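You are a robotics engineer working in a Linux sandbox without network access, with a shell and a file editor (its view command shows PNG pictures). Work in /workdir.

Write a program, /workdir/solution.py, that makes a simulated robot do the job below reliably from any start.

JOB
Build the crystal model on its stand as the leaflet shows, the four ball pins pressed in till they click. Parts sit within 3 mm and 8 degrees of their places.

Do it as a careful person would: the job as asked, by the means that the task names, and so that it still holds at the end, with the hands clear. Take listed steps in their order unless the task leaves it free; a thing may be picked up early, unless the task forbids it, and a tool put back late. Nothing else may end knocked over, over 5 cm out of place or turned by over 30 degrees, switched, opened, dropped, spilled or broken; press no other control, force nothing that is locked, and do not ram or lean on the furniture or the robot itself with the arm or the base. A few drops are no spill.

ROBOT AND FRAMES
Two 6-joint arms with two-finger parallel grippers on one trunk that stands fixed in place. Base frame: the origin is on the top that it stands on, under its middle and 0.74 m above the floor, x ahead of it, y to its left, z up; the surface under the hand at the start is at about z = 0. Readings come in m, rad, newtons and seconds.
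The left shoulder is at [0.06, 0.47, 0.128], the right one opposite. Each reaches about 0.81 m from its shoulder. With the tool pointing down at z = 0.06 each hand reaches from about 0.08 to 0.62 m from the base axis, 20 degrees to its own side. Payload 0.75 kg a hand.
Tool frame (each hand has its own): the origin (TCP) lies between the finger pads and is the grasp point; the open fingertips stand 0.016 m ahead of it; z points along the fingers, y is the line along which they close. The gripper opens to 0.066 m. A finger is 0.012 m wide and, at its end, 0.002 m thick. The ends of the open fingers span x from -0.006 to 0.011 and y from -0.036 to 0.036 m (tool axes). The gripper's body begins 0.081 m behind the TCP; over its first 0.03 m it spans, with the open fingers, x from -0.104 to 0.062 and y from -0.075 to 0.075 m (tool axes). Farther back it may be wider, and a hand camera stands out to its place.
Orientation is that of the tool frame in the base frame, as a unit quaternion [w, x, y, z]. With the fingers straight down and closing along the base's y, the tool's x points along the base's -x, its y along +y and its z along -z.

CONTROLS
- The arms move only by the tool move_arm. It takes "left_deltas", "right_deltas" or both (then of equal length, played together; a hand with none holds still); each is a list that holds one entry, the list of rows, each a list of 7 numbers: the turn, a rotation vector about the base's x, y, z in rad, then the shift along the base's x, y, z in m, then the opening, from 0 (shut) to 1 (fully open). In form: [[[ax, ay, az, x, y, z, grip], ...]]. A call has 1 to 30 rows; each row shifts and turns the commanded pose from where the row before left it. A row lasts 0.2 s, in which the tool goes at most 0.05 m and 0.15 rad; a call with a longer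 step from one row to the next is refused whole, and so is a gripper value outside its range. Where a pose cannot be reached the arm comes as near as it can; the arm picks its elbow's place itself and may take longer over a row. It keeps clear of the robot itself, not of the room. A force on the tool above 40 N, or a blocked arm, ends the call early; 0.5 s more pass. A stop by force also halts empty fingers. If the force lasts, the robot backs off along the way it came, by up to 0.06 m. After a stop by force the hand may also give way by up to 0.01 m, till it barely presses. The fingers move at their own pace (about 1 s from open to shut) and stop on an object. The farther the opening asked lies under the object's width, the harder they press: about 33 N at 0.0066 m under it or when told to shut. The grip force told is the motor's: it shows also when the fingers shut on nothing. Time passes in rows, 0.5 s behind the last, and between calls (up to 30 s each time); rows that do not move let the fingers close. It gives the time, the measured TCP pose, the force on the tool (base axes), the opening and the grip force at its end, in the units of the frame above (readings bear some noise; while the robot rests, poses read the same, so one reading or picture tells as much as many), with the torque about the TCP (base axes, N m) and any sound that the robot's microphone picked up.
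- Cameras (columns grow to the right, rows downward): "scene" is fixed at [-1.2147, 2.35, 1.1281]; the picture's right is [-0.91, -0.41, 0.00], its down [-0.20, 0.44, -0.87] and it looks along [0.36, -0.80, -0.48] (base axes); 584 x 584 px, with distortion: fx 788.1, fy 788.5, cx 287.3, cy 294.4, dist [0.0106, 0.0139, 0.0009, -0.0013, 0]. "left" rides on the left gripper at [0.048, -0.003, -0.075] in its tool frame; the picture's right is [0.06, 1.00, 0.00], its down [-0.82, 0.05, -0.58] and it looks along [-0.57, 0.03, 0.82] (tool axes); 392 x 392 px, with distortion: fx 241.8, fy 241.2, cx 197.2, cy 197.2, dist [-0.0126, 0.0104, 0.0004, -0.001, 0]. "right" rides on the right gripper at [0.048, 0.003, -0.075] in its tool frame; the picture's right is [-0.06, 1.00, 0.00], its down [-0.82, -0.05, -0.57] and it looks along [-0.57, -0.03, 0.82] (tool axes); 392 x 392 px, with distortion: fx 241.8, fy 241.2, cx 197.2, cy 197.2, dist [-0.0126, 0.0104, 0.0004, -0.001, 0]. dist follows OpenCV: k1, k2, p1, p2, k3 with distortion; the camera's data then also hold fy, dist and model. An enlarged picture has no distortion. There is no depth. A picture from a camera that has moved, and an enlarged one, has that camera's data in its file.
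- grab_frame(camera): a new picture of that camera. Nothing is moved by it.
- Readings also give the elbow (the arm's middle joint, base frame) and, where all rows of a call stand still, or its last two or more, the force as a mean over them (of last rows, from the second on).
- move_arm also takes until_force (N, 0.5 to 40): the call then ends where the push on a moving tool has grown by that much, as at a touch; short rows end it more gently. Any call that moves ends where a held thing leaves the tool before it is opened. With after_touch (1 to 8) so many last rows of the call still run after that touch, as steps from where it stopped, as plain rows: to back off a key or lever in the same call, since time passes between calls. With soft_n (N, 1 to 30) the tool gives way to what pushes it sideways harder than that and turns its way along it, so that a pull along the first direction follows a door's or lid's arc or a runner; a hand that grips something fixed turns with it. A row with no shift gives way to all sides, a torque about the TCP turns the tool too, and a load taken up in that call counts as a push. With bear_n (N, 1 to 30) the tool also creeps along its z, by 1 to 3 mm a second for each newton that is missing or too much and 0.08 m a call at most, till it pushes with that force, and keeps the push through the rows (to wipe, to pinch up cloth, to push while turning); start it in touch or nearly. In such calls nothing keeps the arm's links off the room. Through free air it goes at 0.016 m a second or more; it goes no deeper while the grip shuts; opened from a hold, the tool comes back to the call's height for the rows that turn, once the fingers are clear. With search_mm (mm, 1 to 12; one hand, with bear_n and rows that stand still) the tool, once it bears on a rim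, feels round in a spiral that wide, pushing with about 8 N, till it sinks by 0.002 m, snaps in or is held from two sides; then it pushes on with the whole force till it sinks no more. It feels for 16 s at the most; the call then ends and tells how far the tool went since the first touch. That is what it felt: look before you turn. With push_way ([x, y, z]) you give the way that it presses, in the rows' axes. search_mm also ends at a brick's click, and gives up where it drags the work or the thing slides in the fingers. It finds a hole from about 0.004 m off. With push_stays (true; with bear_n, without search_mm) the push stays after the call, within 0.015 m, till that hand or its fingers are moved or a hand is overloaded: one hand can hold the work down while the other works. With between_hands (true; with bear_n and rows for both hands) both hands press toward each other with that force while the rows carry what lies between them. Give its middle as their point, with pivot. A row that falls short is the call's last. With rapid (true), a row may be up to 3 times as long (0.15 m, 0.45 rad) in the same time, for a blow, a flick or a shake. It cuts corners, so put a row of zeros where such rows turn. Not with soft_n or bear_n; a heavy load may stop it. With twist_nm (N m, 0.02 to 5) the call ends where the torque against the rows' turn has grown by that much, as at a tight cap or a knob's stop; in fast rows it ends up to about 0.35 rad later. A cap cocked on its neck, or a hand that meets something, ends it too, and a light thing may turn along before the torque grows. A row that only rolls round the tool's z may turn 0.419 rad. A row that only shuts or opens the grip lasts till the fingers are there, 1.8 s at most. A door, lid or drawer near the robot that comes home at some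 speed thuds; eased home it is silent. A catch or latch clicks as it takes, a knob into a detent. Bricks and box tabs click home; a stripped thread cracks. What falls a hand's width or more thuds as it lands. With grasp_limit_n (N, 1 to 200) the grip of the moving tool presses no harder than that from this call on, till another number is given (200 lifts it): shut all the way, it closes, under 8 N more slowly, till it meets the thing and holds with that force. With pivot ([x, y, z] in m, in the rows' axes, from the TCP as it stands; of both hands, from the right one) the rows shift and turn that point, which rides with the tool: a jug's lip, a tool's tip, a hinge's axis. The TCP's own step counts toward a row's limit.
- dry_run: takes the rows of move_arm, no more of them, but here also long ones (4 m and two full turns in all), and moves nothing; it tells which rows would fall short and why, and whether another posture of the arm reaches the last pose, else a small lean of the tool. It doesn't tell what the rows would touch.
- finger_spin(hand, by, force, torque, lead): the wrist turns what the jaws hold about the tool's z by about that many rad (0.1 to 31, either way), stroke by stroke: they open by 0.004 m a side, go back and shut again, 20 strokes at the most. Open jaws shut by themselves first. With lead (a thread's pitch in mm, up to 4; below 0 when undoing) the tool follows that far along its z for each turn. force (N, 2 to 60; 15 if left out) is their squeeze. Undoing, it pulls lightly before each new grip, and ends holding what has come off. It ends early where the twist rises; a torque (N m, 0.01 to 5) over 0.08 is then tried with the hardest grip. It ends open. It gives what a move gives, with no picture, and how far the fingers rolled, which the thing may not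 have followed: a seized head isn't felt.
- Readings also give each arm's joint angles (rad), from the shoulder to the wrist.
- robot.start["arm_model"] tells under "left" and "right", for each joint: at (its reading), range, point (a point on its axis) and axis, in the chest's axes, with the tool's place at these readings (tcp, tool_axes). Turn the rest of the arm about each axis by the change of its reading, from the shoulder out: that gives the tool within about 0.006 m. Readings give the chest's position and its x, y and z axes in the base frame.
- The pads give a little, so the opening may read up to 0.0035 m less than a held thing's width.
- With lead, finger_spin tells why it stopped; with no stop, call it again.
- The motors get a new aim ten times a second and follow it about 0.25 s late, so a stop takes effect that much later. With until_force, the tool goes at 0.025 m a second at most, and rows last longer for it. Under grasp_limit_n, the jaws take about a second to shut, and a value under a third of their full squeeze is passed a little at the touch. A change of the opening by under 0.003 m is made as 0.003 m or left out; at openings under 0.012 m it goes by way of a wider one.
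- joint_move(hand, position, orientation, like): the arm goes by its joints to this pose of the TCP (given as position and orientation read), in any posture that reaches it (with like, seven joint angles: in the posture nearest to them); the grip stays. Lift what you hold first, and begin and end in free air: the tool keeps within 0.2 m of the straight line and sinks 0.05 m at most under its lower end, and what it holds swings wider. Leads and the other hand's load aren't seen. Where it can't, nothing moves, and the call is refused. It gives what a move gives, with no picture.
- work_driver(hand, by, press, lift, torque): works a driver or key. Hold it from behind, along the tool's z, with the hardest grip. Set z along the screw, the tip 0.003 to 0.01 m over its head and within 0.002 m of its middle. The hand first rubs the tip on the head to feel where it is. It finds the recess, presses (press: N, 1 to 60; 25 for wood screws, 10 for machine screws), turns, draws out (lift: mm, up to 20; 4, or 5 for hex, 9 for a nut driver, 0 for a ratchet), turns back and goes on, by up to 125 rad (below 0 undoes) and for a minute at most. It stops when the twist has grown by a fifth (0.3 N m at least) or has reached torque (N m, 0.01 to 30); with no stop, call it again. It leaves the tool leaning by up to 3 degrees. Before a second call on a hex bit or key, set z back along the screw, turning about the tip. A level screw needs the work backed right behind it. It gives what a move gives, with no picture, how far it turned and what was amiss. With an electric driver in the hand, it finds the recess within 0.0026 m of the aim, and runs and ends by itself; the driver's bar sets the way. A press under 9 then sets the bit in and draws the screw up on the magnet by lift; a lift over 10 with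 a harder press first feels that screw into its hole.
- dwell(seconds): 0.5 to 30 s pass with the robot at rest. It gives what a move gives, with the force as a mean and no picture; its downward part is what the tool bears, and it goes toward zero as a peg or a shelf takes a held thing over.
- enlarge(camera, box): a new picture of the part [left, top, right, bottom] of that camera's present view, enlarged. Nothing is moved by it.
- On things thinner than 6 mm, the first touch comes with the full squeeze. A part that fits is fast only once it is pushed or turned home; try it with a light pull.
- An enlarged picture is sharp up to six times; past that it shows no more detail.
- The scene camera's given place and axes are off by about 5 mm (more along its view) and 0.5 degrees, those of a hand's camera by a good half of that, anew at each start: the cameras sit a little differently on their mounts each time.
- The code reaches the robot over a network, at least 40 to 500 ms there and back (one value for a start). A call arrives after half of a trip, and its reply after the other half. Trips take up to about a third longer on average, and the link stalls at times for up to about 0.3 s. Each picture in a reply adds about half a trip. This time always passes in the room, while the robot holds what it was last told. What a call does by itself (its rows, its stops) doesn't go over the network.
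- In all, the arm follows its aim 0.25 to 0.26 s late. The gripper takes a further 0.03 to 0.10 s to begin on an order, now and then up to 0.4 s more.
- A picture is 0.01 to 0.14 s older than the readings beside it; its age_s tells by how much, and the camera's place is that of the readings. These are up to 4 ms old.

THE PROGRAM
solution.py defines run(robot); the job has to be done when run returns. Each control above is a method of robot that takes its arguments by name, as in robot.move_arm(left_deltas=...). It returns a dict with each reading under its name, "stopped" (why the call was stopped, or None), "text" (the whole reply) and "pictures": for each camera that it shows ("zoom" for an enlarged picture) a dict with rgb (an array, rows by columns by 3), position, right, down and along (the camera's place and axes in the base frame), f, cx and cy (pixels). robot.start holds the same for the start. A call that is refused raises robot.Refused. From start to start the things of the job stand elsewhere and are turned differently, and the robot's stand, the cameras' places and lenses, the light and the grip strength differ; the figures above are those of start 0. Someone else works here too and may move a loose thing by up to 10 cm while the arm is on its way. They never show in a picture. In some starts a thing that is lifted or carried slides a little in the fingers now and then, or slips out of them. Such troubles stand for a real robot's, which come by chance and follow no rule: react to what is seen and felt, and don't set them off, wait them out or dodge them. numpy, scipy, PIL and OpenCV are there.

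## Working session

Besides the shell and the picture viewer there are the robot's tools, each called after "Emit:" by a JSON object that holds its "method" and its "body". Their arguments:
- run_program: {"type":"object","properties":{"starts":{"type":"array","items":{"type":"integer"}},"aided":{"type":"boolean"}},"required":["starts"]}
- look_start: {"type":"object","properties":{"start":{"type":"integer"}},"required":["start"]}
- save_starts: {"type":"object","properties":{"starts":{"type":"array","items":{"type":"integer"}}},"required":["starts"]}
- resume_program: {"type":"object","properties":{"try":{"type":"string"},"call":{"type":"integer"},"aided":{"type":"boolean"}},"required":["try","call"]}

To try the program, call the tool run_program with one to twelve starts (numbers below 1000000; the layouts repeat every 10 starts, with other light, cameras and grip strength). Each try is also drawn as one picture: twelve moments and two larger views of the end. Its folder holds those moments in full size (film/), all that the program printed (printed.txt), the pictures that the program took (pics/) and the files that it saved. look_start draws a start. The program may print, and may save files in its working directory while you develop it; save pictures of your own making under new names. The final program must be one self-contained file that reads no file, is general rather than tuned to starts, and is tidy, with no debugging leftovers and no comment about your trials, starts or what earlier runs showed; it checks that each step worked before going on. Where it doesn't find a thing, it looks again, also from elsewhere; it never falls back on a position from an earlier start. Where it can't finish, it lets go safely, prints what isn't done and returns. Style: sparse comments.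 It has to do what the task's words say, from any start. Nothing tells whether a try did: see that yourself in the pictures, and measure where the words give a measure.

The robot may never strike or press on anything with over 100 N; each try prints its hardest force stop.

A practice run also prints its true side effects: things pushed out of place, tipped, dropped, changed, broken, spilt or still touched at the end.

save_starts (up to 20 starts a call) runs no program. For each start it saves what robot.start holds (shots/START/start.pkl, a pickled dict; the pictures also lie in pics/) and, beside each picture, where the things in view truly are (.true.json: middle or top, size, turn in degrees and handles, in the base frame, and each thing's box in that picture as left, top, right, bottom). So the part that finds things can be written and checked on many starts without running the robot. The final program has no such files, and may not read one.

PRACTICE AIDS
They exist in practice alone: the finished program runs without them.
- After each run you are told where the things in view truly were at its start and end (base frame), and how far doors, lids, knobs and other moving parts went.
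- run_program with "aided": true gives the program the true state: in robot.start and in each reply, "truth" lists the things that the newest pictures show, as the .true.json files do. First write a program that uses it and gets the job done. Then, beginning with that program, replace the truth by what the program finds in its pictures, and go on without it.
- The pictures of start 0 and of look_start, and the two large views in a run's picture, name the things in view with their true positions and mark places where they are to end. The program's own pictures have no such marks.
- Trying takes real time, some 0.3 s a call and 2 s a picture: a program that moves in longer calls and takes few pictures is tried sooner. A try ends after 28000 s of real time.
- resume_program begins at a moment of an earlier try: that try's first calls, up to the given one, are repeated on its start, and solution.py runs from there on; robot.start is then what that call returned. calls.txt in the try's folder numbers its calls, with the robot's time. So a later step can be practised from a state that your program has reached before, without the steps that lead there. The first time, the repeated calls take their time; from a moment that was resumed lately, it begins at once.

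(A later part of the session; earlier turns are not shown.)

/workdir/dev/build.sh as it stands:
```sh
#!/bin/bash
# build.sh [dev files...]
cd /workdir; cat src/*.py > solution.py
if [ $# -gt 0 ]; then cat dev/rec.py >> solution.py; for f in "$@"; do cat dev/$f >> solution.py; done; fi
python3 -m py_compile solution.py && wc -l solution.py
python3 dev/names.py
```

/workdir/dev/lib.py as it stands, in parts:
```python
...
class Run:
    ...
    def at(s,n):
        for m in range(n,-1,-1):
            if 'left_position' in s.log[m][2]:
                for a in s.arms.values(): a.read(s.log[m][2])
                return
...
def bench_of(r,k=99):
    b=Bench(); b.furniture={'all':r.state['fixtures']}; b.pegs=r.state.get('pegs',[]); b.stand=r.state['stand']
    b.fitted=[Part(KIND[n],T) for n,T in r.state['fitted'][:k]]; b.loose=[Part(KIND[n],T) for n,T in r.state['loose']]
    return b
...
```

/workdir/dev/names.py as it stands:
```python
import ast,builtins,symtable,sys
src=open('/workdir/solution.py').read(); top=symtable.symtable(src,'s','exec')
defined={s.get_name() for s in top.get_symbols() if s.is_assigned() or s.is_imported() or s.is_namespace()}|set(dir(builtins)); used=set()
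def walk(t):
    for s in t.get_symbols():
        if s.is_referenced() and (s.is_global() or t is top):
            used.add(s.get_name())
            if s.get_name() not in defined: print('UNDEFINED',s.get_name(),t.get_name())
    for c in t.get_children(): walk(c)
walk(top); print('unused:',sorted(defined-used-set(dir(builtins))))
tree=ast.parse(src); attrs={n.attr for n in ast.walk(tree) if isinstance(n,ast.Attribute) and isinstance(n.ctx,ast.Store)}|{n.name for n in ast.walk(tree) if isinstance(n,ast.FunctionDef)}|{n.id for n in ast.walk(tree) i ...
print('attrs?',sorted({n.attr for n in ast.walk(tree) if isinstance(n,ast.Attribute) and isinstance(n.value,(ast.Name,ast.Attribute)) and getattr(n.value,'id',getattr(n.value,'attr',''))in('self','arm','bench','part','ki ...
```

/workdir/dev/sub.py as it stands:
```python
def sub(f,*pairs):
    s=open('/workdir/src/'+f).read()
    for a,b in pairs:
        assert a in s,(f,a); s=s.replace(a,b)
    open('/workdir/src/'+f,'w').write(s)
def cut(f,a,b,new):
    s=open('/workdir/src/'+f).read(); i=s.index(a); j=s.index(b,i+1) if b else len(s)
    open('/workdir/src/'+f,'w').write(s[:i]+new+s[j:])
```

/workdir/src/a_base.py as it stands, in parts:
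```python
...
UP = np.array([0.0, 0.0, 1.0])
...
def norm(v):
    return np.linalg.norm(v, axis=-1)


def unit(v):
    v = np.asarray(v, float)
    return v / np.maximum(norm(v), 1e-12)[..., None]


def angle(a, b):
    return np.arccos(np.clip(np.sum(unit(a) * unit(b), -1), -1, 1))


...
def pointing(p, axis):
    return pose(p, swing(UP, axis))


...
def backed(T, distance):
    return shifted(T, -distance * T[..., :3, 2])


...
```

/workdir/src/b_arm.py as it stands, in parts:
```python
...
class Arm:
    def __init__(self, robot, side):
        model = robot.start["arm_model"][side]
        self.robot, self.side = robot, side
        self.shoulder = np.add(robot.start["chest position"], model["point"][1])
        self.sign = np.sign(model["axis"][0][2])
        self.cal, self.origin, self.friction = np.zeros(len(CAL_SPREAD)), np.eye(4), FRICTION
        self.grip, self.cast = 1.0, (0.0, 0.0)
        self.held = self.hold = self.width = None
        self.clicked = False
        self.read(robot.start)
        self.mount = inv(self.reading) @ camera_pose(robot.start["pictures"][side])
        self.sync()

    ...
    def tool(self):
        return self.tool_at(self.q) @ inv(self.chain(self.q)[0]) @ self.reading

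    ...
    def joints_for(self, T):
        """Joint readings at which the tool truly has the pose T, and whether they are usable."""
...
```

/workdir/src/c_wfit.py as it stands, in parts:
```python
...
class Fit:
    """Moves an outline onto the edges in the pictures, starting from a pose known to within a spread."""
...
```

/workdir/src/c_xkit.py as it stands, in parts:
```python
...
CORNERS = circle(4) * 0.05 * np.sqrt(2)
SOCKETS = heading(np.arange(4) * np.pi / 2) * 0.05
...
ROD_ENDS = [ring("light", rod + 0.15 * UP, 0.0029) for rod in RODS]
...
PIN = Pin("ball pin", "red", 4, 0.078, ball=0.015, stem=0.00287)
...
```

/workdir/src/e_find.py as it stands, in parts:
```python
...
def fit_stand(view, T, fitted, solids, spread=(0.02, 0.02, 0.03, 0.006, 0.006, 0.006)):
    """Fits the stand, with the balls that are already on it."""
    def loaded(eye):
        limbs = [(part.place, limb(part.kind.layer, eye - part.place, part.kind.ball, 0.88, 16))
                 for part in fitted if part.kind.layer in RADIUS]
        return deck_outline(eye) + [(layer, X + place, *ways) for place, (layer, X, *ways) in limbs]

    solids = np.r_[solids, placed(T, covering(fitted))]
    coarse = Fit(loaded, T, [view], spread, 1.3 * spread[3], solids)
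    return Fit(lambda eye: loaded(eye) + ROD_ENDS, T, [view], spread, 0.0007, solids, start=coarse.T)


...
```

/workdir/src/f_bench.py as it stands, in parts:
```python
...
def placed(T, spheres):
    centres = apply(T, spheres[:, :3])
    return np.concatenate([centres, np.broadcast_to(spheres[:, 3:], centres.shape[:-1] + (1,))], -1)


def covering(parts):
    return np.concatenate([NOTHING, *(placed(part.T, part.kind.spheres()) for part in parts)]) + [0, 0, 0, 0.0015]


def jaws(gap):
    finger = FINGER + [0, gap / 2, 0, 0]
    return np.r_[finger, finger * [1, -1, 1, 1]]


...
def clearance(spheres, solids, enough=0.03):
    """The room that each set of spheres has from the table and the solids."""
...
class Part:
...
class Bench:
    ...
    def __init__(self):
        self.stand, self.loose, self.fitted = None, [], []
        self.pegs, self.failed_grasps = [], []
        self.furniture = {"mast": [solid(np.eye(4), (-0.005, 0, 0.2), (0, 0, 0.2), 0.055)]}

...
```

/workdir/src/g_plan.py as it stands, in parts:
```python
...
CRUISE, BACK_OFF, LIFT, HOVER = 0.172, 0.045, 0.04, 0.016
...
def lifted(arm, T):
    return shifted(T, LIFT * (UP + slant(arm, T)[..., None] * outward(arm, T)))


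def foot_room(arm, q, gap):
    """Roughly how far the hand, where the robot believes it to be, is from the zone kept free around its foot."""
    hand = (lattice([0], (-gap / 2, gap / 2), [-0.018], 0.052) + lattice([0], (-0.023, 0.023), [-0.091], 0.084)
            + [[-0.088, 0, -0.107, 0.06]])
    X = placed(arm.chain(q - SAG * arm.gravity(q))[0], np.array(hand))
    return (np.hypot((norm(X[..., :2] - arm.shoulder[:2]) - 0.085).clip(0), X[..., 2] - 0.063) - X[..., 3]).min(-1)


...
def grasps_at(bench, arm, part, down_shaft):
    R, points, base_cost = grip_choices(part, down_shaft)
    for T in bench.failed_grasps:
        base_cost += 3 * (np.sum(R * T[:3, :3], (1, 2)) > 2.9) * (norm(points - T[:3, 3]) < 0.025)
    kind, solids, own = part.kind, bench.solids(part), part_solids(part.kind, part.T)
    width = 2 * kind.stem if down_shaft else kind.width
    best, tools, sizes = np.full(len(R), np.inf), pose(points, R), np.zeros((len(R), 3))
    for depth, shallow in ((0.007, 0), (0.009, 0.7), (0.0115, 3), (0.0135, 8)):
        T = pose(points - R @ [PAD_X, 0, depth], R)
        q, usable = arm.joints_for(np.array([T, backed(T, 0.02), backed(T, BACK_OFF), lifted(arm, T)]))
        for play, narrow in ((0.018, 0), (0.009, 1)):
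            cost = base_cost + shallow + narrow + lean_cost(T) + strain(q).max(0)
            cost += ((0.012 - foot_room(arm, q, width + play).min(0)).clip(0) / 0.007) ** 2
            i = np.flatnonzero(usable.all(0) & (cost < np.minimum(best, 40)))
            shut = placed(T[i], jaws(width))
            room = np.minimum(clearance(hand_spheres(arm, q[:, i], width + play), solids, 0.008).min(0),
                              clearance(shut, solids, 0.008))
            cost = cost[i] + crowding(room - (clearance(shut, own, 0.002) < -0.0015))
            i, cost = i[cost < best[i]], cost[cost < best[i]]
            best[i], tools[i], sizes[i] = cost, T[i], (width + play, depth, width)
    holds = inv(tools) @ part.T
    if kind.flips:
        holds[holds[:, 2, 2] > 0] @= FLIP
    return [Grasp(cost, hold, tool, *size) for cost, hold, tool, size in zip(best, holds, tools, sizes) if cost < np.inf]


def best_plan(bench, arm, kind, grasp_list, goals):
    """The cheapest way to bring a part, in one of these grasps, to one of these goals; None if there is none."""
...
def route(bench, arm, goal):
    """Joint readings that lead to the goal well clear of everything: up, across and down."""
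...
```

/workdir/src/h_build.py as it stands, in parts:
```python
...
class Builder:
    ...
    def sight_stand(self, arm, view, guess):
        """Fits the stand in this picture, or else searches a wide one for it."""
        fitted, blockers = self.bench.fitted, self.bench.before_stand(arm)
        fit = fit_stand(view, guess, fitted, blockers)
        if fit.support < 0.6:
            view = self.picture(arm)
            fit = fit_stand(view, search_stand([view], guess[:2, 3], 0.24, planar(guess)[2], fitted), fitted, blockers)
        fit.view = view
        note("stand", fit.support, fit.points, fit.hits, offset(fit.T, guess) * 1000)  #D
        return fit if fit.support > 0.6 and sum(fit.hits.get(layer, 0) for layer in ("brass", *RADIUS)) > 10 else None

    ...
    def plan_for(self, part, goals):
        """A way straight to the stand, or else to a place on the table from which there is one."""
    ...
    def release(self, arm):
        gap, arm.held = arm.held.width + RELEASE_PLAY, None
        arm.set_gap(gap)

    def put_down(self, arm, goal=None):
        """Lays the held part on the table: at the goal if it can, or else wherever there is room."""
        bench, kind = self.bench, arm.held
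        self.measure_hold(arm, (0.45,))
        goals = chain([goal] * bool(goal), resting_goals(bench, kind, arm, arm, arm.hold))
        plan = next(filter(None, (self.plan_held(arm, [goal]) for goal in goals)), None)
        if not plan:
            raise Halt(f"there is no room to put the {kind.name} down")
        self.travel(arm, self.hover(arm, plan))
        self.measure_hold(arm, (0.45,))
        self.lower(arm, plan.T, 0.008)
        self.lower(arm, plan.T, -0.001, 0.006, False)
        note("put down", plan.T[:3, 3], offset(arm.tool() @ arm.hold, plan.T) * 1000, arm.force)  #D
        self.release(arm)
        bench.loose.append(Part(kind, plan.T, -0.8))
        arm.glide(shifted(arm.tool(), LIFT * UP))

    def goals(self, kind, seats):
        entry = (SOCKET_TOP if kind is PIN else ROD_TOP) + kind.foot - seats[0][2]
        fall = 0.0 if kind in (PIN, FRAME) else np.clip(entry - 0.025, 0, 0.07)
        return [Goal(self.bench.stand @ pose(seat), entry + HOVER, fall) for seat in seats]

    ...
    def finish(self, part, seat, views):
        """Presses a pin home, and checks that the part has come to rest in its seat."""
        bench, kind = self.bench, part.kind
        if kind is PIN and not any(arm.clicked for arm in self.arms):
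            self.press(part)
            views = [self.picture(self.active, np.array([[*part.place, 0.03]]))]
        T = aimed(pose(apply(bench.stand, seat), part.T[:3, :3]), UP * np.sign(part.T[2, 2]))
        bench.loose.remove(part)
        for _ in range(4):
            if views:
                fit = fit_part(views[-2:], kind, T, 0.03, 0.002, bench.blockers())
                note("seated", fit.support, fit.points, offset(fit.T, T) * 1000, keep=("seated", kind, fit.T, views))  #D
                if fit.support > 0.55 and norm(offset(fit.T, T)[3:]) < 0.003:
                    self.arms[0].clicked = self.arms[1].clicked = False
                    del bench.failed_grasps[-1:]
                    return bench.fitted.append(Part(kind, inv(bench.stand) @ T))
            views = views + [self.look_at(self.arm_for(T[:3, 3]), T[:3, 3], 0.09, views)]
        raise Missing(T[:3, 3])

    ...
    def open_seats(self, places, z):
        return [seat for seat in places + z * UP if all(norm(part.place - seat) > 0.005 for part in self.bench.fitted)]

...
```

```bash
cd /workdir/dev && cat > e.py <<'E'
from sub import *
sub('e_find.py',('''    solids = np.r_[solids, placed(T, covering(fitted))]
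    coarse = Fit(loaded, T, [view], spread, 1.3 * spread[3], solids)
    return Fit(lambda eye: loaded(eye) + ROD_ENDS, T, [view], spread, 0.0007, solids, start=coarse.T)
''','''    coarse = Fit(loaded, T, [view], spread, 1.3 * spread[3], np.r_[solids, placed(T, covering(fitted))]).T
    solids = np.r_[solids, placed(coarse, covering(fitted))]
    return Fit(lambda eye: loaded(eye) + ROD_ENDS, T, [view], spread, 0.0007, solids, start=coarse)
'''))
sub('h_build.py',('''        fit = fit_stand(view, guess, fitted, blockers)
        if fit.support < 0.6:''','''        fit, enough = fit_stand(view, guess, fitted, blockers), 0.6 - 0.005 * len(fitted)
        if fit.support < enough:'''),('fit.support > 0.6 and sum(','fit.support > enough and sum('))
E
python3 e.py; grep -h -B2 -E "plan" ../runs/015_start6{1,4,6}/notes.txt | grep -E "inspect ball pin" | awk '{print $5,$6,$7,$8,$9,$10,$11,$12}' | awk '!s[int($2/10) int($3/10)]++' | head -20
cat > t_plan.py <<'E'
from lib import *
def test(run,k,X,ax,kind=PIN):
    r=Run(run); r.at(300); b=bench_of(r,k); p=Part(kind,pointing(np.array(X)/1000,unit(ax)))
    b.loose=[o for o in b.loose if norm(o.place-p.place)>0.02]+[p]
    B=Builder.__new__(Builder); B.bench=b; B.arms=list(r.arms.values()); B.reachable_plan=lambda arm,kind,o,g: best_plan(b,arm,kind,o,g)
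    t=time.time(); seats=B.open_seats(SOCKETS,0.09) if kind is PIN else B.open_seats(CORNERS,0.04)
    try: pl=B.plan_for(p,B.goals(kind,seats))
    except Halt as h: print(run,X,h); return
    g=pl.grasp; a=pl.arm; path=a.joints_for(np.array([backed(g.tool,BACK_OFF),g.tool,lifted(a,g.tool)]))[0]
    print(run,X,a.side,'cost %.1f grasp %.1f lean %.0f'%(pl.cost,g.cost,np.degrees(angle(g.tool[:3,2],-UP))),g.hold[:3,2],g.hold[:3,3]*1000,round(g.gap,3),g.depth,pl.T[:3,3],foot_room(a,path,g.gap)*1000,'%.1fs'%(time.time()-t))
    a.grip=g.gap/0.066; a.gap=g.gap
    try: print('   route',len(route(b,a,path[0])))
    except Halt as h: print(h)
if __name__=='__main__':
    test('015_start65',7,[226.73,-358.25,24.88],[0.06,-0.99,0.14])
    test('015_start65',6,[108.72,-156.42,15.11],[-0.81,0.58,0.03])
    test('015_start65',9,[108.72,-156.42,15.11],[-0.81,0.58,0.03])
    test('015_start61',9,[156.8,-280.74,14.97],[0.47,-0.87,0.14])
    test('015_start66',7,[43,-107,15.4],[-0.65,-0.75,0.14])
    test('015_start66',7,[-17.5,-172,15],[-0.59,0.8,0.14])
E
python3 t_plan.py
```

```text
[ 315.96 -312.09 23.61] [ 0.88 -0.46 0.13]
[ 156.8 -280.74 14.97] [ 0.47 -0.88 0.11]
[ 286.06 -414.28 24.59] [ 0.1 -0.99 0.14]
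[ 183.69 -405.28 16.57] [-0.3 0.94 0.14] 1
[ 287.12 -277.83 24.71] [ 0.75 -0.59 -0.29]
[112.74 -0.92 15.49] [0.23 0.96 0.16] 0.973 
[ 320.82 -306.88 23.13] [ 0.25 -0.95 0.17]
[ 191.91 -295.18 15.2 ] [0.61 0.78 0.12]
[ 90.27 -91.95 15.85] [-0.4 -0.9 0.16] 0.846
[ 247.3 -426.13 16.31] [-0.8 -0.6 -0.01] 0.957
[ 201.81 -351.71 15.23] [-0.25 -0.96 0.12] 0.959
[ 266.22 -359.48 90.19] [-0. 0. 1.] 0.932
[ 303.81 -383.13 23.2 ] [-0.01 0.99 0.13]
[ 43.18 -106.91 15.45] [-0.67 -0.73 0.16] 0.81
[ -4.43 -170.33 15.02] [-0.47 0.87 0.13] 0.948
[ 38.37 -102.44 15.3 ] [-0.67 -0.73 0.16]
[ -17.54 -172.1 15.04] [-0.59 0.8 0.13] 0.93
[ 232.32 -495.08 15.9 ] [-0.01 -0.99 -0.13]
015_start65 [226.73, -358.25, 24.88] right cost 8.3 grasp 8.3 lean 29 [-0.97 -0.25 -0.06] [ 3.   0.  11.5] 0.039 0.0115 [ 0.16 -0.04  0.01] [92.2  68.13 72.66] 2.5s
   route 3
015_start65 [108.72, -156.42, 15.11] right cost 5.3 grasp 4.1 lean 45 [-0.66 -0.39 -0.65] [ 3. -0.  9.] 0.048 0.009 [0.36 0.02 0.09] [151.97 138.55 145.48] 1.5s
   route 4
015_start65 [108.72, -156.42, 15.11] right cost 5.3 grasp 4.1 lean 45 [-0.66 -0.39 -0.65] [ 3. -0.  9.] 0.048 0.009 [0.36 0.02 0.09] [151.97 138.55 145.48] 1.6s
   route 4
015_start61 [156.8, -280.74, 14.97] right cost 2.4 grasp 1.0 lean 29 [-0.8 -0.  -0.6] [3. 0. 7.] 0.048 0.007 [ 0.24 -0.05  0.09] [29.98 13.07 34.65] 1.5s
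   route 3
015_start66 [43, -107, 15.4] right cost 3.0 grasp 1.6 lean 29 [-0.79 -0.18 -0.59] [3. 0. 7.] 0.048 0.007 [ 0.21 -0.12  0.09] [124.42 128.59 135.44] 2.3s
   route 3
015_start66 [-17.5, -172, 15] left cost 4.7 grasp 4.0 lean 45 [-0.6  -0.2  -0.77] [3. 0. 9.] 0.048 0.009 [ 0.22 -0.05  0.09] [400.99 412.41 415.94] 1.4s
there is no clear way
```

```bash
cd /workdir/dev && cat > e.py <<'E'
from sub import *
sub('f_bench.py',('self.stand, self.loose, self.fitted = None, [], []\n        self.pegs, self.failed_grasps = [], []','self.stand, self.loose, self.fitted, self.pegs = None, [], [], []'))
sub('b_arm.py',('        self.clicked = False\n','        self.clicked, self.failed_grasps = False, []\n'))
sub('g_plan.py',('''    for T in bench.failed_grasps:
        base_cost += 3 * (np.sum(R * T[:3, :3], (1, 2)) > 2.9) * (norm(points - T[:3, 3]) < 0.025)
''','''    for T in arm.failed_grasps:
        base_cost += (0.7 + 2.5 * (np.sum(R * T[:3, :3], (1, 2)) > 2.9)) * (norm(points - T[:3, 3]) < 0.022)
'''))
sub('h_build.py',('''                    self.arms[0].clicked = self.arms[1].clicked = False
                    del bench.failed_grasps[-1:]
''','''                    self.arms[0].clicked = self.arms[1].clicked = False
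'''),
('''        self.release(arm)
        part = Part(kind, bench.stand @ seat)
''','''        self.release(arm)
        del arm.failed_grasps[-1:]
        part = Part(kind, bench.stand @ seat)
'''),
('bench.failed_grasps','plan.arm.failed_grasps'))
E
python3 e.py; cat > t2.py <<'E'
from lib import *
r=Run('015_start65'); r.at(300); b=bench_of(r,7); p=Part(PIN,pointing(np.array([226.73,-358.25,24.88])/1000,unit([0.06,-0.99,0.14]))); b.loose=[p]; a=r.arms['right']
for d in (0,0.03,0.046):
    for g in sorted(grasps_at(b,a,p,d),key=lambda g:g.cost)[:3]:
        print(d,'%.1f'%g.cost,g.tool[:3,2],g.gap,g.depth,[(i,round(1000*float(clearance(placed(g.tool,jaws(g.gap)),[s])),1)) for i,s in enumerate(b.solids()) if abs(s[1][1]-0.089)<1e-6 or abs(s[1][0]-0.135)<1e-6])
E
python3 t2.py
```

```text
0 8.2 [-0.47  0.09 -0.88] 0.039 0.0115 [(17, 11.8), (25, 4.5), (26, 2.8)]
0 8.2 [-0.47  0.09 -0.88] 0.039 0.0115 [(17, 11.8), (25, 4.5), (26, 2.8)]
0 8.3 [-0.47 -0.09 -0.88] 0.039 0.0115 [(17, 11.8), (25, 4.5), (26, 2.8)]
0.03 8.2 [-0.23  0.24 -0.94] 0.01474 0.009 [(17, 11.9), (25, 2.1), (26, 2.9)]
0.03 8.2 [-0.23  0.24 -0.94] 0.01474 0.009 [(17, 11.9), (25, 2.1), (26, 2.9)]
0.03 8.3 [-0.32  0.09 -0.94] 0.01474 0.009 [(17, 11.9), (25, 2.1), (26, 2.9)]
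0.046 14.9 [-0.58  0.09 -0.81] 0.01474 0.0135 [(17, 12.0), (25, 2.8), (26, 3.0)]
0.046 14.9 [-0.58  0.09 -0.81] 0.01474 0.0135 [(17, 12.0), (25, 2.8), (26, 3.0)]
0.046 15.0 [-0.6  -0.09 -0.8 ] 0.01474 0.0135 [(17, 11.8), (25, 3.0), (26, 2.8)]
```

```bash
cd /workdir && dev/build.sh x_none.py
```

```text
2111 solution.py
unused: ['run']
attrs? ['sum']
```

Emit:
{"method": "run_program", "body": {"starts": [70,71,72,73,74,75,76,77,78,79]}}

```text
start 70: the program ran to its end; ended at 1350 s after 682 calls; force stops 0; side effects: none; picture: runs/017_start70/film.png
truly, at the start (base frame, m): crystal model stand middle [0.304, 0.069, 0.075], turned 100.0 degrees; green bead middle [0.069, 0.31, 0.016], turned 148.0 degrees; green bead middle [0.191, 0.229, 0.016], turned 47.0 degrees; green bead middle [0.231, 0.428, 0.025], turned -65.0 degrees; green bead middle [0.382, 0.257, 0.025], turned -173.0 degrees; red bead middle [0.273, 0.278, 0.023], turned -146.0 degrees; green bead middle [0.289, 0.382, 0.025], turned -71.0 degrees; green bead middle [0.278, 0.171, 0.017], turned 127.0 degrees; green bead middle [0.424, 0.419, 0.025], turned -177.0 degrees; green bead middle [0.438, 0.36, 0.025], turned 71.0 degrees; red bead middle [0.435, 0.253, 0.023], turned -136.0 degrees; grey spindle bead middle [0.499, 0.363, 0.036], turned 85.0 degrees; black spacer tube middle [0.255, -0.16, 0.039], turned -90.0 degrees; black spacer tube middle [0.315, -0.16, 0.039], turned -90.0 degrees; black spacer tube middle [0.375, -0.16, 0.039], turned -90.0 degrees; black spacer tube middle [0.435, -0.16, 0.039], turned -90.0 degrees
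truly, at the end (base frame, m): crystal model stand middle [0.304, 0.069, 0.075], turned 100.0 degrees; green bead middle [0.069, 0.31, 0.016], turned 148.0 degrees; green bead middle [0.263, 0.011, 0.04], turned -24.0 degrees; green bead middle [0.231, 0.428, 0.025], turned -65.0 degrees; green bead middle [0.246, 0.11, 0.04], turned -58.0 degrees; red bead middle [0.305, 0.069, 0.04], turned 133.0 degrees; green bead middle [0.362, 0.028, 0.04], turned 77.0 degrees; green bead middle [0.345, 0.126, 0.04], turned -59.0 degrees; green bead middle [0.424, 0.419, 0.025], turned -177.0 degrees; green bead middle [0.438, 0.36, 0.025], turned 71.0 degrees; red bead middle [0.435, 0.253, 0.023], turned -136.0 degrees; grey spindle bead middle [0.305, 0.068, 0.09], turned 81.0 degrees; black spacer tube middle [0.255, -0.16, 0.039], turned -90.0 degrees; black spacer tube middle [0.315, -0.16, 0.039], turned -90.0 degrees; black spacer tube middle [0.375, -0.16, 0.039], turned -90.0 degrees; black spacer tube middle [0.435, -0.16, 0.039], turned -90.0 degrees
STOPPED a part has gone from its place
fitted 9 cpu 89 wall 1528 halts 19

start 71: the program ran to its end; ended at 1386 s after 754 calls; force stops 0; side effects: none; picture: runs/017_start71/film.png
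truly, at the start (base frame, m): crystal model stand middle [0.294, -0.039, 0.075], turned -172.0 degrees; green bead middle [0.253, 0.255, 0.025], turned 5.0 degrees; green bead middle [0.321, 0.427, 0.016], turned 127.0 degrees; green bead middle [0.097, 0.351, 0.016], turned -171.0 degrees; green bead middle [0.349, 0.168, 0.025], turned 155.0 degrees; red bead middle [0.097, 0.125, 0.014], turned -130.0 degrees; green bead middle [0.409, 0.21, 0.025], turned 115.0 degrees; green bead middle [0.488, 0.041, 0.017], turned -15.0 degrees; green bead middle [0.24, 0.068, 0.017], turned -9.0 degrees; green bead middle [0.409, 0.117, 0.025], turned 26.0 degrees; red bead middle [0.341, 0.337, 0.023], turned -49.0 degrees; grey spindle bead middle [0.394, 0.36, 0.045], turned 31.0 degrees; black spacer tube middle [0.248, -0.257, 0.039], turned -91.0 degrees; black spacer tube middle [0.308, -0.258, 0.039], turned -91.0 degrees; black spacer tube middle [0.368, -0.258, 0.039], turned -91.0 degrees; black spacer tube middle [0.428, -0.259, 0.039], turned -91.0 degrees
truly, at the end (base frame, m): crystal model stand middle [0.294, -0.039, 0.075], turned -172.0 degrees; green bead middle [0.336, 0.017, 0.14], turned -2.0 degrees; green bead middle [0.349, -0.082, 0.14], turned -3.0 degrees; green bead middle [0.251, -0.095, 0.14], turned 63.0 degrees; red bead middle [0.293, -0.038, 0.04], turned -46.0 degrees; green bead middle [0.237, 0.005, 0.14], turned -119.0 degrees; green bead middle [0.25, -0.095, 0.04], turned 17.0 degrees; green bead middle [0.336, 0.018, 0.04], turned 134.0 degrees; green bead middle [0.238, 0.004, 0.04], turned 147.0 degrees; red bead middle [0.293, -0.039, 0.14], turned 50.0 degrees; grey spindle bead middle [0.294, -0.038, 0.09], turned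 -126.0 degrees; black spacer tube middle [0.251, -0.095, 0.086], turned -24.0 degrees; black spacer tube middle [0.238, 0.004, 0.086], turned -99.0 degrees; black spacer tube middle [0.336, 0.017, 0.086], turned -117.0 degrees; white square frame middle [0.294, -0.039, 0.12], turned 98.0 degrees; red ball pin middle [0.3, -0.088, 0.059], turned -80.0 degrees
fitted 20 cpu 118 wall 1729 halts 2

start 72: the program ran to its end; ended at 1508 s after 822 calls; force stops 0; side effects: none; picture: runs/017_start72/film.png
truly, at the start (base frame, m): crystal model stand middle [0.288, 0.029, 0.075], turned 11.0 degrees; green bead middle [0.266, 0.452, 0.025], turned 13.0 degrees; green bead middle [0.182, 0.395, 0.016], turned 158.0 degrees; green bead middle [0.272, 0.165, 0.016], turned 124.0 degrees; green bead middle [0.359, 0.493, 0.016], turned 6.0 degrees; green bead middle [0.51, 0.331, 0.017], turned 92.0 degrees; green bead middle [0.423, 0.375, 0.025], turned -2.0 degrees; green bead middle [0.455, 0.218, 0.025], turned -18.0 degrees; red bead middle [0.455, 0.509, 0.015], turned -161.0 degrees; grey spindle bead middle [0.376, 0.302, 0.045], turned 86.0 degrees; black spacer tube middle [0.256, -0.152, 0.039], turned -94.0 degrees; black spacer tube middle [0.316, -0.156, 0.039], turned -94.0 degrees; black spacer tube middle [0.376, -0.16, 0.039], turned -94.0 degrees; black spacer tube middle [0.436, -0.163, 0.039], turned -94.0 degrees; white square frame middle [0.392, -0.296, 0.021], turned -94.0 degrees; red ball pin middle [0.193, -0.299, 0.01], turned 3.0 degrees
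truly, at the end (base frame, m): crystal model stand middle [0.288, 0.029, 0.075], turned 11.0 degrees; green bead middle [0.249, -0.029, 0.14], turned 85.0 degrees; green bead middle [0.328, 0.088, 0.14], turned -100.0 degrees; green bead middle [0.249, -0.03, 0.04], turned 24.0 degrees; green bead middle [0.23, 0.068, 0.04], turned 113.0 degrees; green bead middle [0.347, -0.01, 0.14], turned -76.0 degrees; green bead middle [0.229, 0.068, 0.14], turned 137.0 degrees; green bead middle [0.347, -0.01, 0.04], turned -90.0 degrees; green bead middle [0.327, 0.088, 0.04], turned 111.0 degrees; red bead middle [0.288, 0.029, 0.04], turned -177.0 degrees; grey spindle bead middle [0.288, 0.03, 0.09], turned 160.0 degrees; black spacer tube middle [0.249, -0.029, 0.086], turned 21.0 degrees; black spacer tube middle [0.347, -0.01, 0.086], turned 158.0 degrees; black spacer tube middle [0.23, 0.069, 0.086], turned -23.0 degrees; black spacer tube middle [0.328, 0.088, 0.086], turned 27.0 degrees; white square frame middle [0.289, 0.03, 0.12], turned -79.0 degrees
fitted 20 cpu 121 wall 1816 halts 2

start 73: the program ran to its end; ended at 1646 s after 803 calls; force stops 0; side effects: none; picture: runs/017_start73/film.png
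truly, at the start (base frame, m): crystal model stand middle [0.303, 0.012, 0.075], turned 47.0 degrees; green bead middle [0.188, 0.494, 0.017], turned 50.0 degrees; green bead middle [0.26, 0.371, 0.025], turned -90.0 degrees; green bead middle [0.074, 0.268, 0.016], turned -90.0 degrees; green bead middle [0.445, 0.269, 0.025], turned -36.0 degrees; green bead middle [0.325, 0.309, 0.025], turned -90.0 degrees; green bead middle [0.374, 0.251, 0.025], turned 139.0 degrees; green bead middle [0.267, 0.579, 0.017], turned 167.0 degrees; green bead middle [0.468, 0.366, 0.025], turned -74.0 degrees; red bead middle [0.294, 0.249, 0.023], turned 150.0 degrees; grey spindle bead middle [0.404, 0.403, 0.045], turned 46.0 degrees; black spacer tube middle [0.252, -0.16, 0.039], turned -88.0 degrees; black spacer tube middle [0.312, -0.158, 0.039], turned -88.0 degrees; black spacer tube middle [0.372, -0.156, 0.039], turned -88.0 degrees; black spacer tube middle [0.432, -0.154, 0.039], turned -88.0 degrees; white square frame middle [0.402, -0.29, 0.021], turned -88.0 degrees
truly, at the end (base frame, m): crystal model stand middle [0.302, 0.01, 0.075], turned 48.0 degrees; green bead middle [0.372, 0.013, 0.14], turned 33.0 degrees; green bead middle [0.298, 0.081, 0.14], turned 78.0 degrees; green bead middle [0.306, -0.06, 0.04], turned 98.0 degrees; green bead middle [0.232, 0.007, 0.04], turned 142.0 degrees; green bead middle [0.372, 0.013, 0.04], turned -30.0 degrees; green bead middle [0.298, 0.081, 0.04], turned -156.0 degrees; green bead middle [0.305, -0.06, 0.14], turned 64.0 degrees; green bead middle [0.231, 0.007, 0.14], turned 126.0 degrees; red bead middle [0.301, 0.011, 0.04], turned 128.0 degrees; grey spindle bead middle [0.302, 0.011, 0.09], turned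 35.0 degrees; black spacer tube middle [0.231, 0.007, 0.086], turned 173.0 degrees; black spacer tube middle [0.306, -0.06, 0.086], turned -28.0 degrees; black spacer tube middle [0.372, 0.014, 0.086], turned 18.0 degrees; white square frame middle [0.302, 0.011, 0.12], turned 48.0 degrees; red ball pin middle [0.335, 0.047, 0.058], turned 42.0 degrees
fitted 20 cpu 113 wall 2108 halts 1

start 74: the program ran to its end; ended at 1562 s after 802 calls; force stops 0; side effects: none; picture: runs/017_start74/film.png
truly, at the start (base frame, m): crystal model stand middle [0.355, 0.057, 0.075], turned 33.0 degrees; green bead middle [0.101, 0.23, 0.016], turned 64.0 degrees; green bead middle [0.277, 0.42, 0.025], turned 5.0 degrees; green bead middle [0.26, 0.247, 0.025], turned -90.0 degrees; green bead middle [0.489, 0.355, 0.025], turned 93.0 degrees; red bead middle [0.26, 0.309, 0.023], turned -90.0 degrees; green bead middle [0.442, 0.216, 0.025], turned -96.0 degrees; green bead middle [0.325, 0.247, 0.025], turned -90.0 degrees; green bead middle [0.476, 0.435, 0.025], turned 81.0 degrees; green bead middle [0.479, 0.296, 0.025], turned -79.0 degrees; red bead middle [0.306, 0.479, 0.014], turned -4.0 degrees; grey spindle bead middle [0.366, 0.302, 0.045], turned -27.0 degrees; black spacer tube middle [0.255, -0.16, 0.039], turned -90.0 degrees; black spacer tube middle [0.315, -0.16, 0.039], turned -90.0 degrees; black spacer tube middle [0.375, -0.16, 0.039], turned -90.0 degrees; black spacer tube middle [0.435, -0.16, 0.039], turned -90.0 degrees
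truly, at the end (base frame, m): crystal model stand middle [0.355, 0.058, 0.075], turned 33.0 degrees; green bead middle [0.285, 0.072, 0.14], turned 6.0 degrees; green bead middle [0.34, -0.012, 0.14], turned 171.0 degrees; green bead middle [0.34, -0.011, 0.04], turned -171.0 degrees; green bead middle [0.369, 0.127, 0.14], turned 46.0 degrees; red bead middle [0.355, 0.057, 0.04], turned -135.0 degrees; green bead middle [0.285, 0.072, 0.04], turned -45.0 degrees; green bead middle [0.369, 0.126, 0.04], turned -67.0 degrees; green bead middle [0.424, 0.043, 0.14], turned 1.0 degrees; red bead middle [0.354, 0.058, 0.14], turned -157.0 degrees; grey spindle bead middle [0.355, 0.058, 0.09], turned 65.0 degrees; black spacer tube middle [0.285, 0.071, 0.086], turned -148.0 degrees; black spacer tube middle [0.424, 0.043, 0.086], turned -4.0 degrees; white square frame middle [0.354, 0.057, 0.12], turned 33.0 degrees; red ball pin middle [0.396, 0.085, 0.059], turned 35.0 degrees; red ball pin middle [0.382, 0.016, 0.058], turned 142.0 degrees
fitted 20 cpu 108 wall 2078 halts 3

start 75: the program ran to its end; ended at 1761 s after 855 calls; force stops 1, the hardest at 40 N; side effects: cm frame is still touched; picture: runs/017_start75/film.png
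truly, at the start (base frame, m): crystal model stand middle [0.325, 0.05, 0.075], turned 150.0 degrees; green bead middle [0.093, 0.241, 0.016], turned -162.0 degrees; green bead middle [0.402, 0.324, 0.025], turned -67.0 degrees; green bead middle [0.229, 0.558, 0.017], turned -8.0 degrees; green bead middle [0.322, 0.456, 0.025], turned 8.0 degrees; green bead middle [0.34, 0.305, 0.026], turned -176.0 degrees; green bead middle [0.164, 0.201, 0.016], turned -96.0 degrees; red bead middle [0.337, 0.229, 0.023], turned -69.0 degrees; grey spindle bead middle [0.281, 0.256, 0.045], turned 61.0 degrees; black spacer tube middle [0.205, -0.16, 0.039], turned -90.0 degrees; black spacer tube middle [0.265, -0.16, 0.039], turned -90.0 degrees; black spacer tube middle [0.325, -0.16, 0.039], turned -90.0 degrees; black spacer tube middle [0.385, -0.16, 0.039], turned -90.0 degrees; white square frame middle [0.35, -0.295, 0.021], turned -90.0 degrees; red ball pin middle [0.232, -0.324, 0.019], turned 153.0 degrees; red ball pin middle [0.153, -0.274, 0.014], turned -131.0 degrees
truly, at the end (base frame, m): crystal model stand middle [0.328, 0.05, 0.075], turned 151.0 degrees; green bead middle [0.26, 0.03, 0.04], turned 108.0 degrees; green bead middle [0.093, 0.241, 0.016], turned -162.0 degrees; green bead middle [0.347, -0.019, 0.04], turned 28.0 degrees; red bead middle [0.327, 0.049, 0.14], turned -144.0 degrees; green bead middle [0.229, 0.558, 0.017], turned -8.0 degrees; green bead middle [0.322, 0.456, 0.025], turned 8.0 degrees; green bead middle [0.396, 0.069, 0.04], turned -85.0 degrees; green bead middle [0.308, 0.117, 0.04], turned 52.0 degrees; red bead middle [0.327, 0.049, 0.04], turned 111.0 degrees; grey spindle bead middle [0.327, 0.049, 0.09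], turned -161.0 degrees; black spacer tube middle [0.308, 0.118, 0.086], turned -7.0 degrees; black spacer tube middle [0.395, 0.07, 0.086], turned -175.0 degrees; black spacer tube middle [0.347, -0.018, 0.086], turned -91.0 degrees; black spacer tube middle [0.26, 0.03, 0.086], turned -1.0 degrees; white square frame middle [0.326, 0.026, 0.2], turned -15.0 degrees
STOPPED there is no room to put the white frame down
While withdrawing: there is no room to put the white frame down.
While withdrawing: there is no room to put the white frame down.
While withdrawing: there is no room to put the white frame down.
fitted 15 cpu 177 wall 2462 halts 22

start 76: the program ran to its end; ended at 2847 s after 1501 calls; force stops 0; side effects: none; picture: runs/017_start76/film.png
truly, at the start (base frame, m): crystal model stand middle [0.238, -0.094, 0.075], turned 36.0 degrees; green bead middle [0.077, 0.243, 0.016], turned -131.0 degrees; green bead middle [0.16, 0.17, 0.017], turned 61.0 degrees; green bead middle [0.453, 0.252, 0.025], turned 150.0 degrees; red bead middle [0.239, 0.195, 0.023], turned 114.0 degrees; green bead middle [0.353, 0.123, 0.025], turned -75.0 degrees; green bead middle [0.55, 0.177, 0.017], turned -9.0 degrees; green bead middle [0.403, 0.379, 0.016], turned 0.0 degrees; green bead middle [0.491, 0.378, 0.016], turned 86.0 degrees; red bead middle [0.413, 0.106, 0.023], turned -139.0 degrees; grey spindle bead middle [0.464, 0.305, 0.045], turned -66.0 degrees; black spacer tube middle [0.255, -0.26, 0.039], turned -90.0 degrees; black spacer tube middle [0.315, -0.26, 0.039], turned -90.0 degrees; black spacer tube middle [0.375, -0.26, 0.039], turned -90.0 degrees; black spacer tube middle [0.435, -0.26, 0.039], turned -90.0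 degrees; white square frame middle [0.4, -0.395, 0.021], turned -90.0 degrees
truly, at the end (base frame, m): crystal model stand middle [0.239, -0.094, 0.075], turned 38.0 degrees; green bead middle [0.249, -0.024, 0.14], turned 11.0 degrees; green bead middle [0.077, 0.243, 0.016], turned -131.0 degrees; green bead middle [0.169, -0.085, 0.04], turned -67.0 degrees; green bead middle [0.309, -0.103, 0.04], turned 170.0 degrees; red bead middle [0.239, -0.093, 0.14], turned 32.0 degrees; green bead middle [0.248, -0.023, 0.04], turned -129.0 degrees; green bead middle [0.23, -0.164, 0.04], turned -109.0 degrees; green bead middle [0.169, -0.084, 0.14], turned 38.0 degrees; green bead middle [0.309, -0.102, 0.14], turned 169.0 degrees; red bead middle [0.239, -0.094, 0.04], turned -151.0 degrees; grey spindle bead middle [0.239, -0.093, 0.09], turned -143.0 degrees; black spacer tube middle [0.309, -0.103, 0.086], turned 25.0 degrees; black spacer tube middle [0.249, -0.024, 0.086], turned -157.0 degrees; black spacer tube middle [0.169, -0.084, 0.086], turned 68.0 degrees; white square frame middle [0.239, -0.093, 0.12], turned 37.0 degrees
enlarge(camera=arm.side, box=box)["pictures"]["zoom"])
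                     ~~~~~~~~~~~~~~~~~~^^^^^^^^^^^^^^^^^^^^^^^^^^
  File "solution.py", line 2091, in f
    if s.n > 1500: raise RuntimeError("too many calls")
                   ^^^^^^^^^^^^^^^^^^^^^^^^^^^^^^^^^^^^
RuntimeError: too many calls

fitted 19 cpu 121 wall 2970 halts 2

start 77: the program ran to its end; ended at 1879 s after 779 calls; force stops 1, the hardest at 40 N; side effects: none; picture: runs/017_start77/film.png
truly, at the start (base frame, m): crystal model stand middle [0.237, 0.072, 0.075], turned 113.0 degrees; green bead middle [0.093, 0.25, 0.016], turned 131.0 degrees; green bead middle [0.204, 0.497, 0.016], turned 143.0 degrees; green bead middle [0.23, 0.363, 0.025], turned 130.0 degrees; green bead middle [0.287, 0.418, 0.025], turned -7.0 degrees; red bead middle [0.044, 0.34, 0.014], turned -174.0 degrees; green bead middle [0.301, 0.226, 0.025], turned 178.0 degrees; green bead middle [0.457, 0.229, 0.025], turned -45.0 degrees; green bead middle [0.384, 0.5, 0.016], turned -16.0 degrees; green bead middle [0.38, 0.247, 0.025], turned -102.0 degrees; red bead middle [0.324, 0.339, 0.023], turned -22.0 degrees; grey spindle bead middle [0.471, 0.396, 0.045], turned 25.0 degrees; black spacer tube middle [0.255, -0.16, 0.039], turned -90.0 degrees; black spacer tube middle [0.315, -0.16, 0.039], turned -90.0 degrees; black spacer tube middle [0.375, -0.16, 0.039], turned -90.0 degrees; black spacer tube middle [0.435, -0.16, 0.039], turned -90.0 degrees
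truly, at the end (base frame, m): crystal model stand middle [0.238, 0.072, 0.075], turned 112.0 degrees; green bead middle [0.303, 0.045, 0.14], turned 56.0 degrees; green bead middle [0.172, 0.099, 0.14], turned 180.0 degrees; green bead middle [0.211, 0.006, 0.04], turned 179.0 degrees; green bead middle [0.265, 0.137, 0.14], turned 45.0 degrees; green bead middle [0.265, 0.137, 0.04], turned 173.0 degrees; green bead middle [0.303, 0.045, 0.04], turned 147.0 degrees; green bead middle [0.211, 0.007, 0.14], turned -66.0 degrees; green bead middle [0.173, 0.098, 0.04], turned -55.0 degrees; red bead middle [0.237, 0.072, 0.04], turned -148.0 degrees; black spacer tube middle [0.303, 0.044, 0.086], turned -172.0 degrees; black spacer tube middle [0.173, 0.099, 0.086], turned 23.0 degrees; white square frame middle [0.238, 0.071, 0.12], turned -68.0 degrees; red ball pin middle [0.284, 0.091, 0.058], turned 100.0 degrees; red ball pin middle [0.257, 0.026, 0.058], turned -76.0 degrees; red ball pin middle [0.191, 0.053, 0.058], turned -40.0 degrees
fitted 20 cpu 105 wall 2245 halts 2

start 78: the program did not end by itself; ended at 176 s after 82 calls; force stops 0; side effects: none; picture: runs/017_start78/film.png
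truly, at the start (base frame, m): crystal model stand middle [0.38, 0.062, 0.075], turned 178.0 degrees; green bead middle [0.063, 0.32, 0.016], turned -76.0 degrees; green bead middle [0.221, 0.336, 0.025], turned 5.0 degrees; green bead middle [0.176, 0.226, 0.016], turned 125.0 degrees; green bead middle [0.342, 0.287, 0.025], turned 97.0 degrees; red bead middle [0.199, 0.498, 0.014], turned 4.0 degrees; green bead middle [0.437, 0.153, 0.017], turned 135.0 degrees; green bead middle [0.483, 0.454, 0.025], turned 68.0 degrees; red bead middle [0.273, 0.171, 0.014], turned -12.0 degrees; grey spindle bead middle [0.351, 0.203, 0.036], turned 67.0 degrees; black spacer tube middle [0.255, -0.16, 0.039], turned -90.0 degrees; black spacer tube middle [0.315, -0.16, 0.039], turned -90.0 degrees; black spacer tube middle [0.375, -0.16, 0.039], turned -90.0 degrees; black spacer tube middle [0.435, -0.16, 0.039], turned -90.0 degrees; white square frame middle [0.4, -0.295, 0.021], turned -90.0 degrees; red ball pin middle [0.255, -0.215, 0.057], turned -90.0 degrees
truly, at the end (base frame, m): crystal model stand middle [0.38, 0.062, 0.075], turned 178.0 degrees; green bead middle [0.063, 0.32, 0.016], turned -76.0 degrees; green bead middle [0.221, 0.336, 0.025], turned 5.0 degrees; green bead middle [0.176, 0.226, 0.016], turned 125.0 degrees; green bead middle [0.342, 0.287, 0.025], turned 97.0 degrees; red bead middle [0.199, 0.498, 0.014], turned 4.0 degrees; green bead middle [0.48, 0.271, 0.025], turned -165.0 degrees; green bead middle [0.51, 0.343, 0.017], turned -98.0 degrees; green bead middle [0.437, 0.153, 0.017], turned 135.0 degrees; green bead middle [0.483, 0.454, 0.025], turned 68.0 degrees; red bead middle [0.273, 0.171, 0.014], turned -12.0 degrees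; grey spindle bead middle [0.351, 0.203, 0.036], turned 67.0 degrees; black spacer tube middle [0.255, -0.16, 0.039], turned -90.0 degrees; black spacer tube middle [0.315, -0.16, 0.039], turned -90.0 degrees; black spacer tube middle [0.375, -0.16, 0.039], turned -90.0 degrees; black spacer tube middle [0.435, -0.16, 0.039], turned -90.0 degrees

start 79: the program ran to its end; ended at 1174 s after 627 calls; force stops 0; side effects: none; picture: runs/017_start79/film.png
truly, at the start (base frame, m): crystal model stand middle [0.323, 0.042, 0.075], turned -73.0 degrees; green bead middle [0.125, 0.33, 0.016], turned 134.0 degrees; green bead middle [0.254, 0.518, 0.016], turned -23.0 degrees; green bead middle [0.271, 0.292, 0.025], turned -99.0 degrees; green bead middle [0.329, 0.415, 0.025], turned -63.0 degrees; red bead middle [0.123, 0.249, 0.014], turned 15.0 degrees; green bead middle [0.362, 0.353, 0.025], turned -21.0 degrees; green bead middle [0.452, 0.554, 0.017], turned -69.0 degrees; green bead middle [0.424, 0.359, 0.025], turned -11.0 degrees; red bead middle [0.453, 0.253, 0.023], turned -74.0 degrees; grey spindle bead middle [0.387, 0.259, 0.045], turned -66.0 degrees; black spacer tube middle [0.249, -0.165, 0.039], turned -87.0 degrees; black spacer tube middle [0.309, -0.161, 0.039], turned -87.0 degrees; black spacer tube middle [0.369, -0.157, 0.039], turned -87.0 degrees; black spacer tube middle [0.429, -0.154, 0.039], turned -87.0 degrees; white square frame middle [0.402, -0.29, 0.021], turned -87.0 degrees
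truly, at the end (base frame, m): crystal model stand middle [0.323, 0.043, 0.075], turned -73.0 degrees; green bead middle [0.386, 0.01, 0.04], turned 10.0 degrees; green bead middle [0.254, 0.518, 0.016], turned -23.0 degrees; green bead middle [0.261, 0.075, 0.04], turned -9.0 degrees; green bead middle [0.329, 0.415, 0.025], turned -63.0 degrees; red bead middle [0.123, 0.249, 0.014], turned 15.0 degrees; green bead middle [0.356, 0.105, 0.04], turned 124.0 degrees; green bead middle [0.481, 0.377, 0.025], turned 176.0 degrees; green bead middle [0.452, 0.554, 0.017], turned -69.0 degrees; green bead middle [0.29, -0.02, 0.04], turned 132.0 degrees; red bead middle [0.323, 0.042, 0.04], turned 50.0 degrees; grey spindle bead middle [0.323, 0.043, 0.09], turned 21.0 degrees; black spacer tube middle [0.249, -0.165, 0.039], turned -87.0 degrees; black spacer tube middle [0.309, -0.161, 0.039], turned -87.0 degrees; black spacer tube middle [0.369, -0.157, 0.039], turned -87.0 degrees; black spacer tube middle [0.429, -0.154, 0.039], turned -87.0 degrees
STOPPED a part has gone from its place
fitted 7 cpu 82 wall 1209 halts 20
```

```bash
cd /workdir; cat runs/017_start78/printed.txt | tail -5; ls runs/017_start78; tail -3 runs/017_start78/calls.txt | cut -c1-200; for s in 70 71 72 73 74 75 76 77 79; do echo "-- $s"; grep -E "HALT|touched|refused" runs/017_start$s/notes.txt | cut -c1-110 | head -7; done
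```

```text
calls.txt
film
film.png
pics
printed.txt
solution.py
80 170.3 s move_arm
81 170.4 s enlarge
82 176.4 s move_arm
-- 70
295 touched [ 2.2 -0.7 4.9] [ 8. 0.2 12.7]
411 HALT the stand was not where it had been
433 HALT a part has gone from its place
457 HALT a part has gone from its place
471 HALT a part has gone from its place
485 HALT a part has gone from its place
499 HALT a part has gone from its place
-- 71
404 HALT the fingers did not get around the ball pin
412 refused grasp [ 0.57 -0.13 2.55 -0.1 1.11 -0.69] [22.23 5.3 20.69]
420 refused grasp [ 0.46 -0.27 2.64 -0. 0.99 -1.12] [ 8.42 -4.94 13.26]
424 refused grasp [ 0.41 -0.13 2.54 0.04 1.12 -1.2 ] [21.84 0.7 20.09]
425 refused grasp [ 0.73 -0.17 2.6 -0.23 1.06 -0.7 ] [13.32 -1.28 15.41]
429 refused grasp [ 0.75 -0.2 2.62 -0.25 1.04 -1.02] [ 8.5 -6. 12.6]
431 refused grasp [ 0.86 -0.1 2.58 -0.33 1.13 -0.88] [12.94 -2.2 14.88]
-- 72
88 HALT the red bead is no longer where it was
348 refused grasp [ 0.41 -0.48 2.9 0.8 0.58 -1.37] [ 7.33 -14.58 16.79]
349 refused grasp [ 0.17 -0.32 2.86 0.92 0.8 -1.58] [ 8.02 -12.68 18.14]
350 refused grasp [ 0.04 -0.08 2.74 0.87 1.02 -2. ] [ 7.93 -12.28 15.14]
351 refused grasp [ 0.01 -0.06 2.75 0.87 1.02 1.12] [ -3.55 -20.22 -15.27]
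353 refused grasp [ 0.05 -0.07 2.75 0.89 1. -2.79] [ -6.57 -25.32 -0.93]
566 HALT the black tube did not go on
-- 73
210 HALT the green bead did not go on
-- 74
218 HALT a part has gone from its place
428 refused grasp [-0.6 -0.09 2.8 1.05 0.95 0.87] [ -5.63 -17.94 -13.73]
429 refused grasp [-0.58 -0.12 2.79 1.04 0.96 -1.96] [ 7.29 -7.01 19.34]
431 refused grasp [-0.59 -0.08 2.8 1.06 0.94 0.6 ] [ -9.08 -21.46 1.85]
680 HALT the white frame did not go on
769 HALT the left arm fell short
-- 75
245 HALT there is no clear way
290 HALT the right arm's move ended early: stopped in row 2 (right hand): the force on the tool passed its lim
345 HALT the left arm's move ended early: stopped in row 5 (left hand): the held thing left the tool; the comm
720 HALT the white frame did not go on
733 HALT there is no room to put the white frame down
740 HALT there is no room to put the white frame down
747 HALT there is no room to put the white frame down
-- 76
277 refused grasp [-0.14 -0.04 2.73 0.77 1.04 1.12] [ 3.24 -21.86 -8.61]
278 refused grasp [-0.06 -0.27 2.82 0.82 0.9 -1.45] [ 10.97 -13.44 15.15]
279 refused grasp [-0.07 -0.2 2.8 0.82 0.94 -1.81] [ 4.96 -19.7 11.89]
280 refused grasp [-0.12 -0.06 2.72 0.78 1.05 -2. ] [ 7.82 -16.77 11.79]
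281 refused grasp [-0.11 -0.05 2.72 0.78 1.04 -2.26] [ 2.19 -22.36 5.75]
282 refused grasp [-0.13 -0.04 2.71 0.77 1.04 -0.19] [ -1.16 -22.86 -3.21]
352 HALT a part has gone from its place
-- 77
335 HALT the left arm's move ended early: stopped in row 2 (left hand): the force on the tool passed its limit
409 HALT a part has gone from its place
-- 79
354 HALT a part has gone from its place
368 HALT a part has gone from its place
382 HALT a part has gone from its place
396 HALT a part has gone from its place
410 HALT a part has gone from its place
424 HALT a part has gone from its place
438 HALT a part has gone from its place
```

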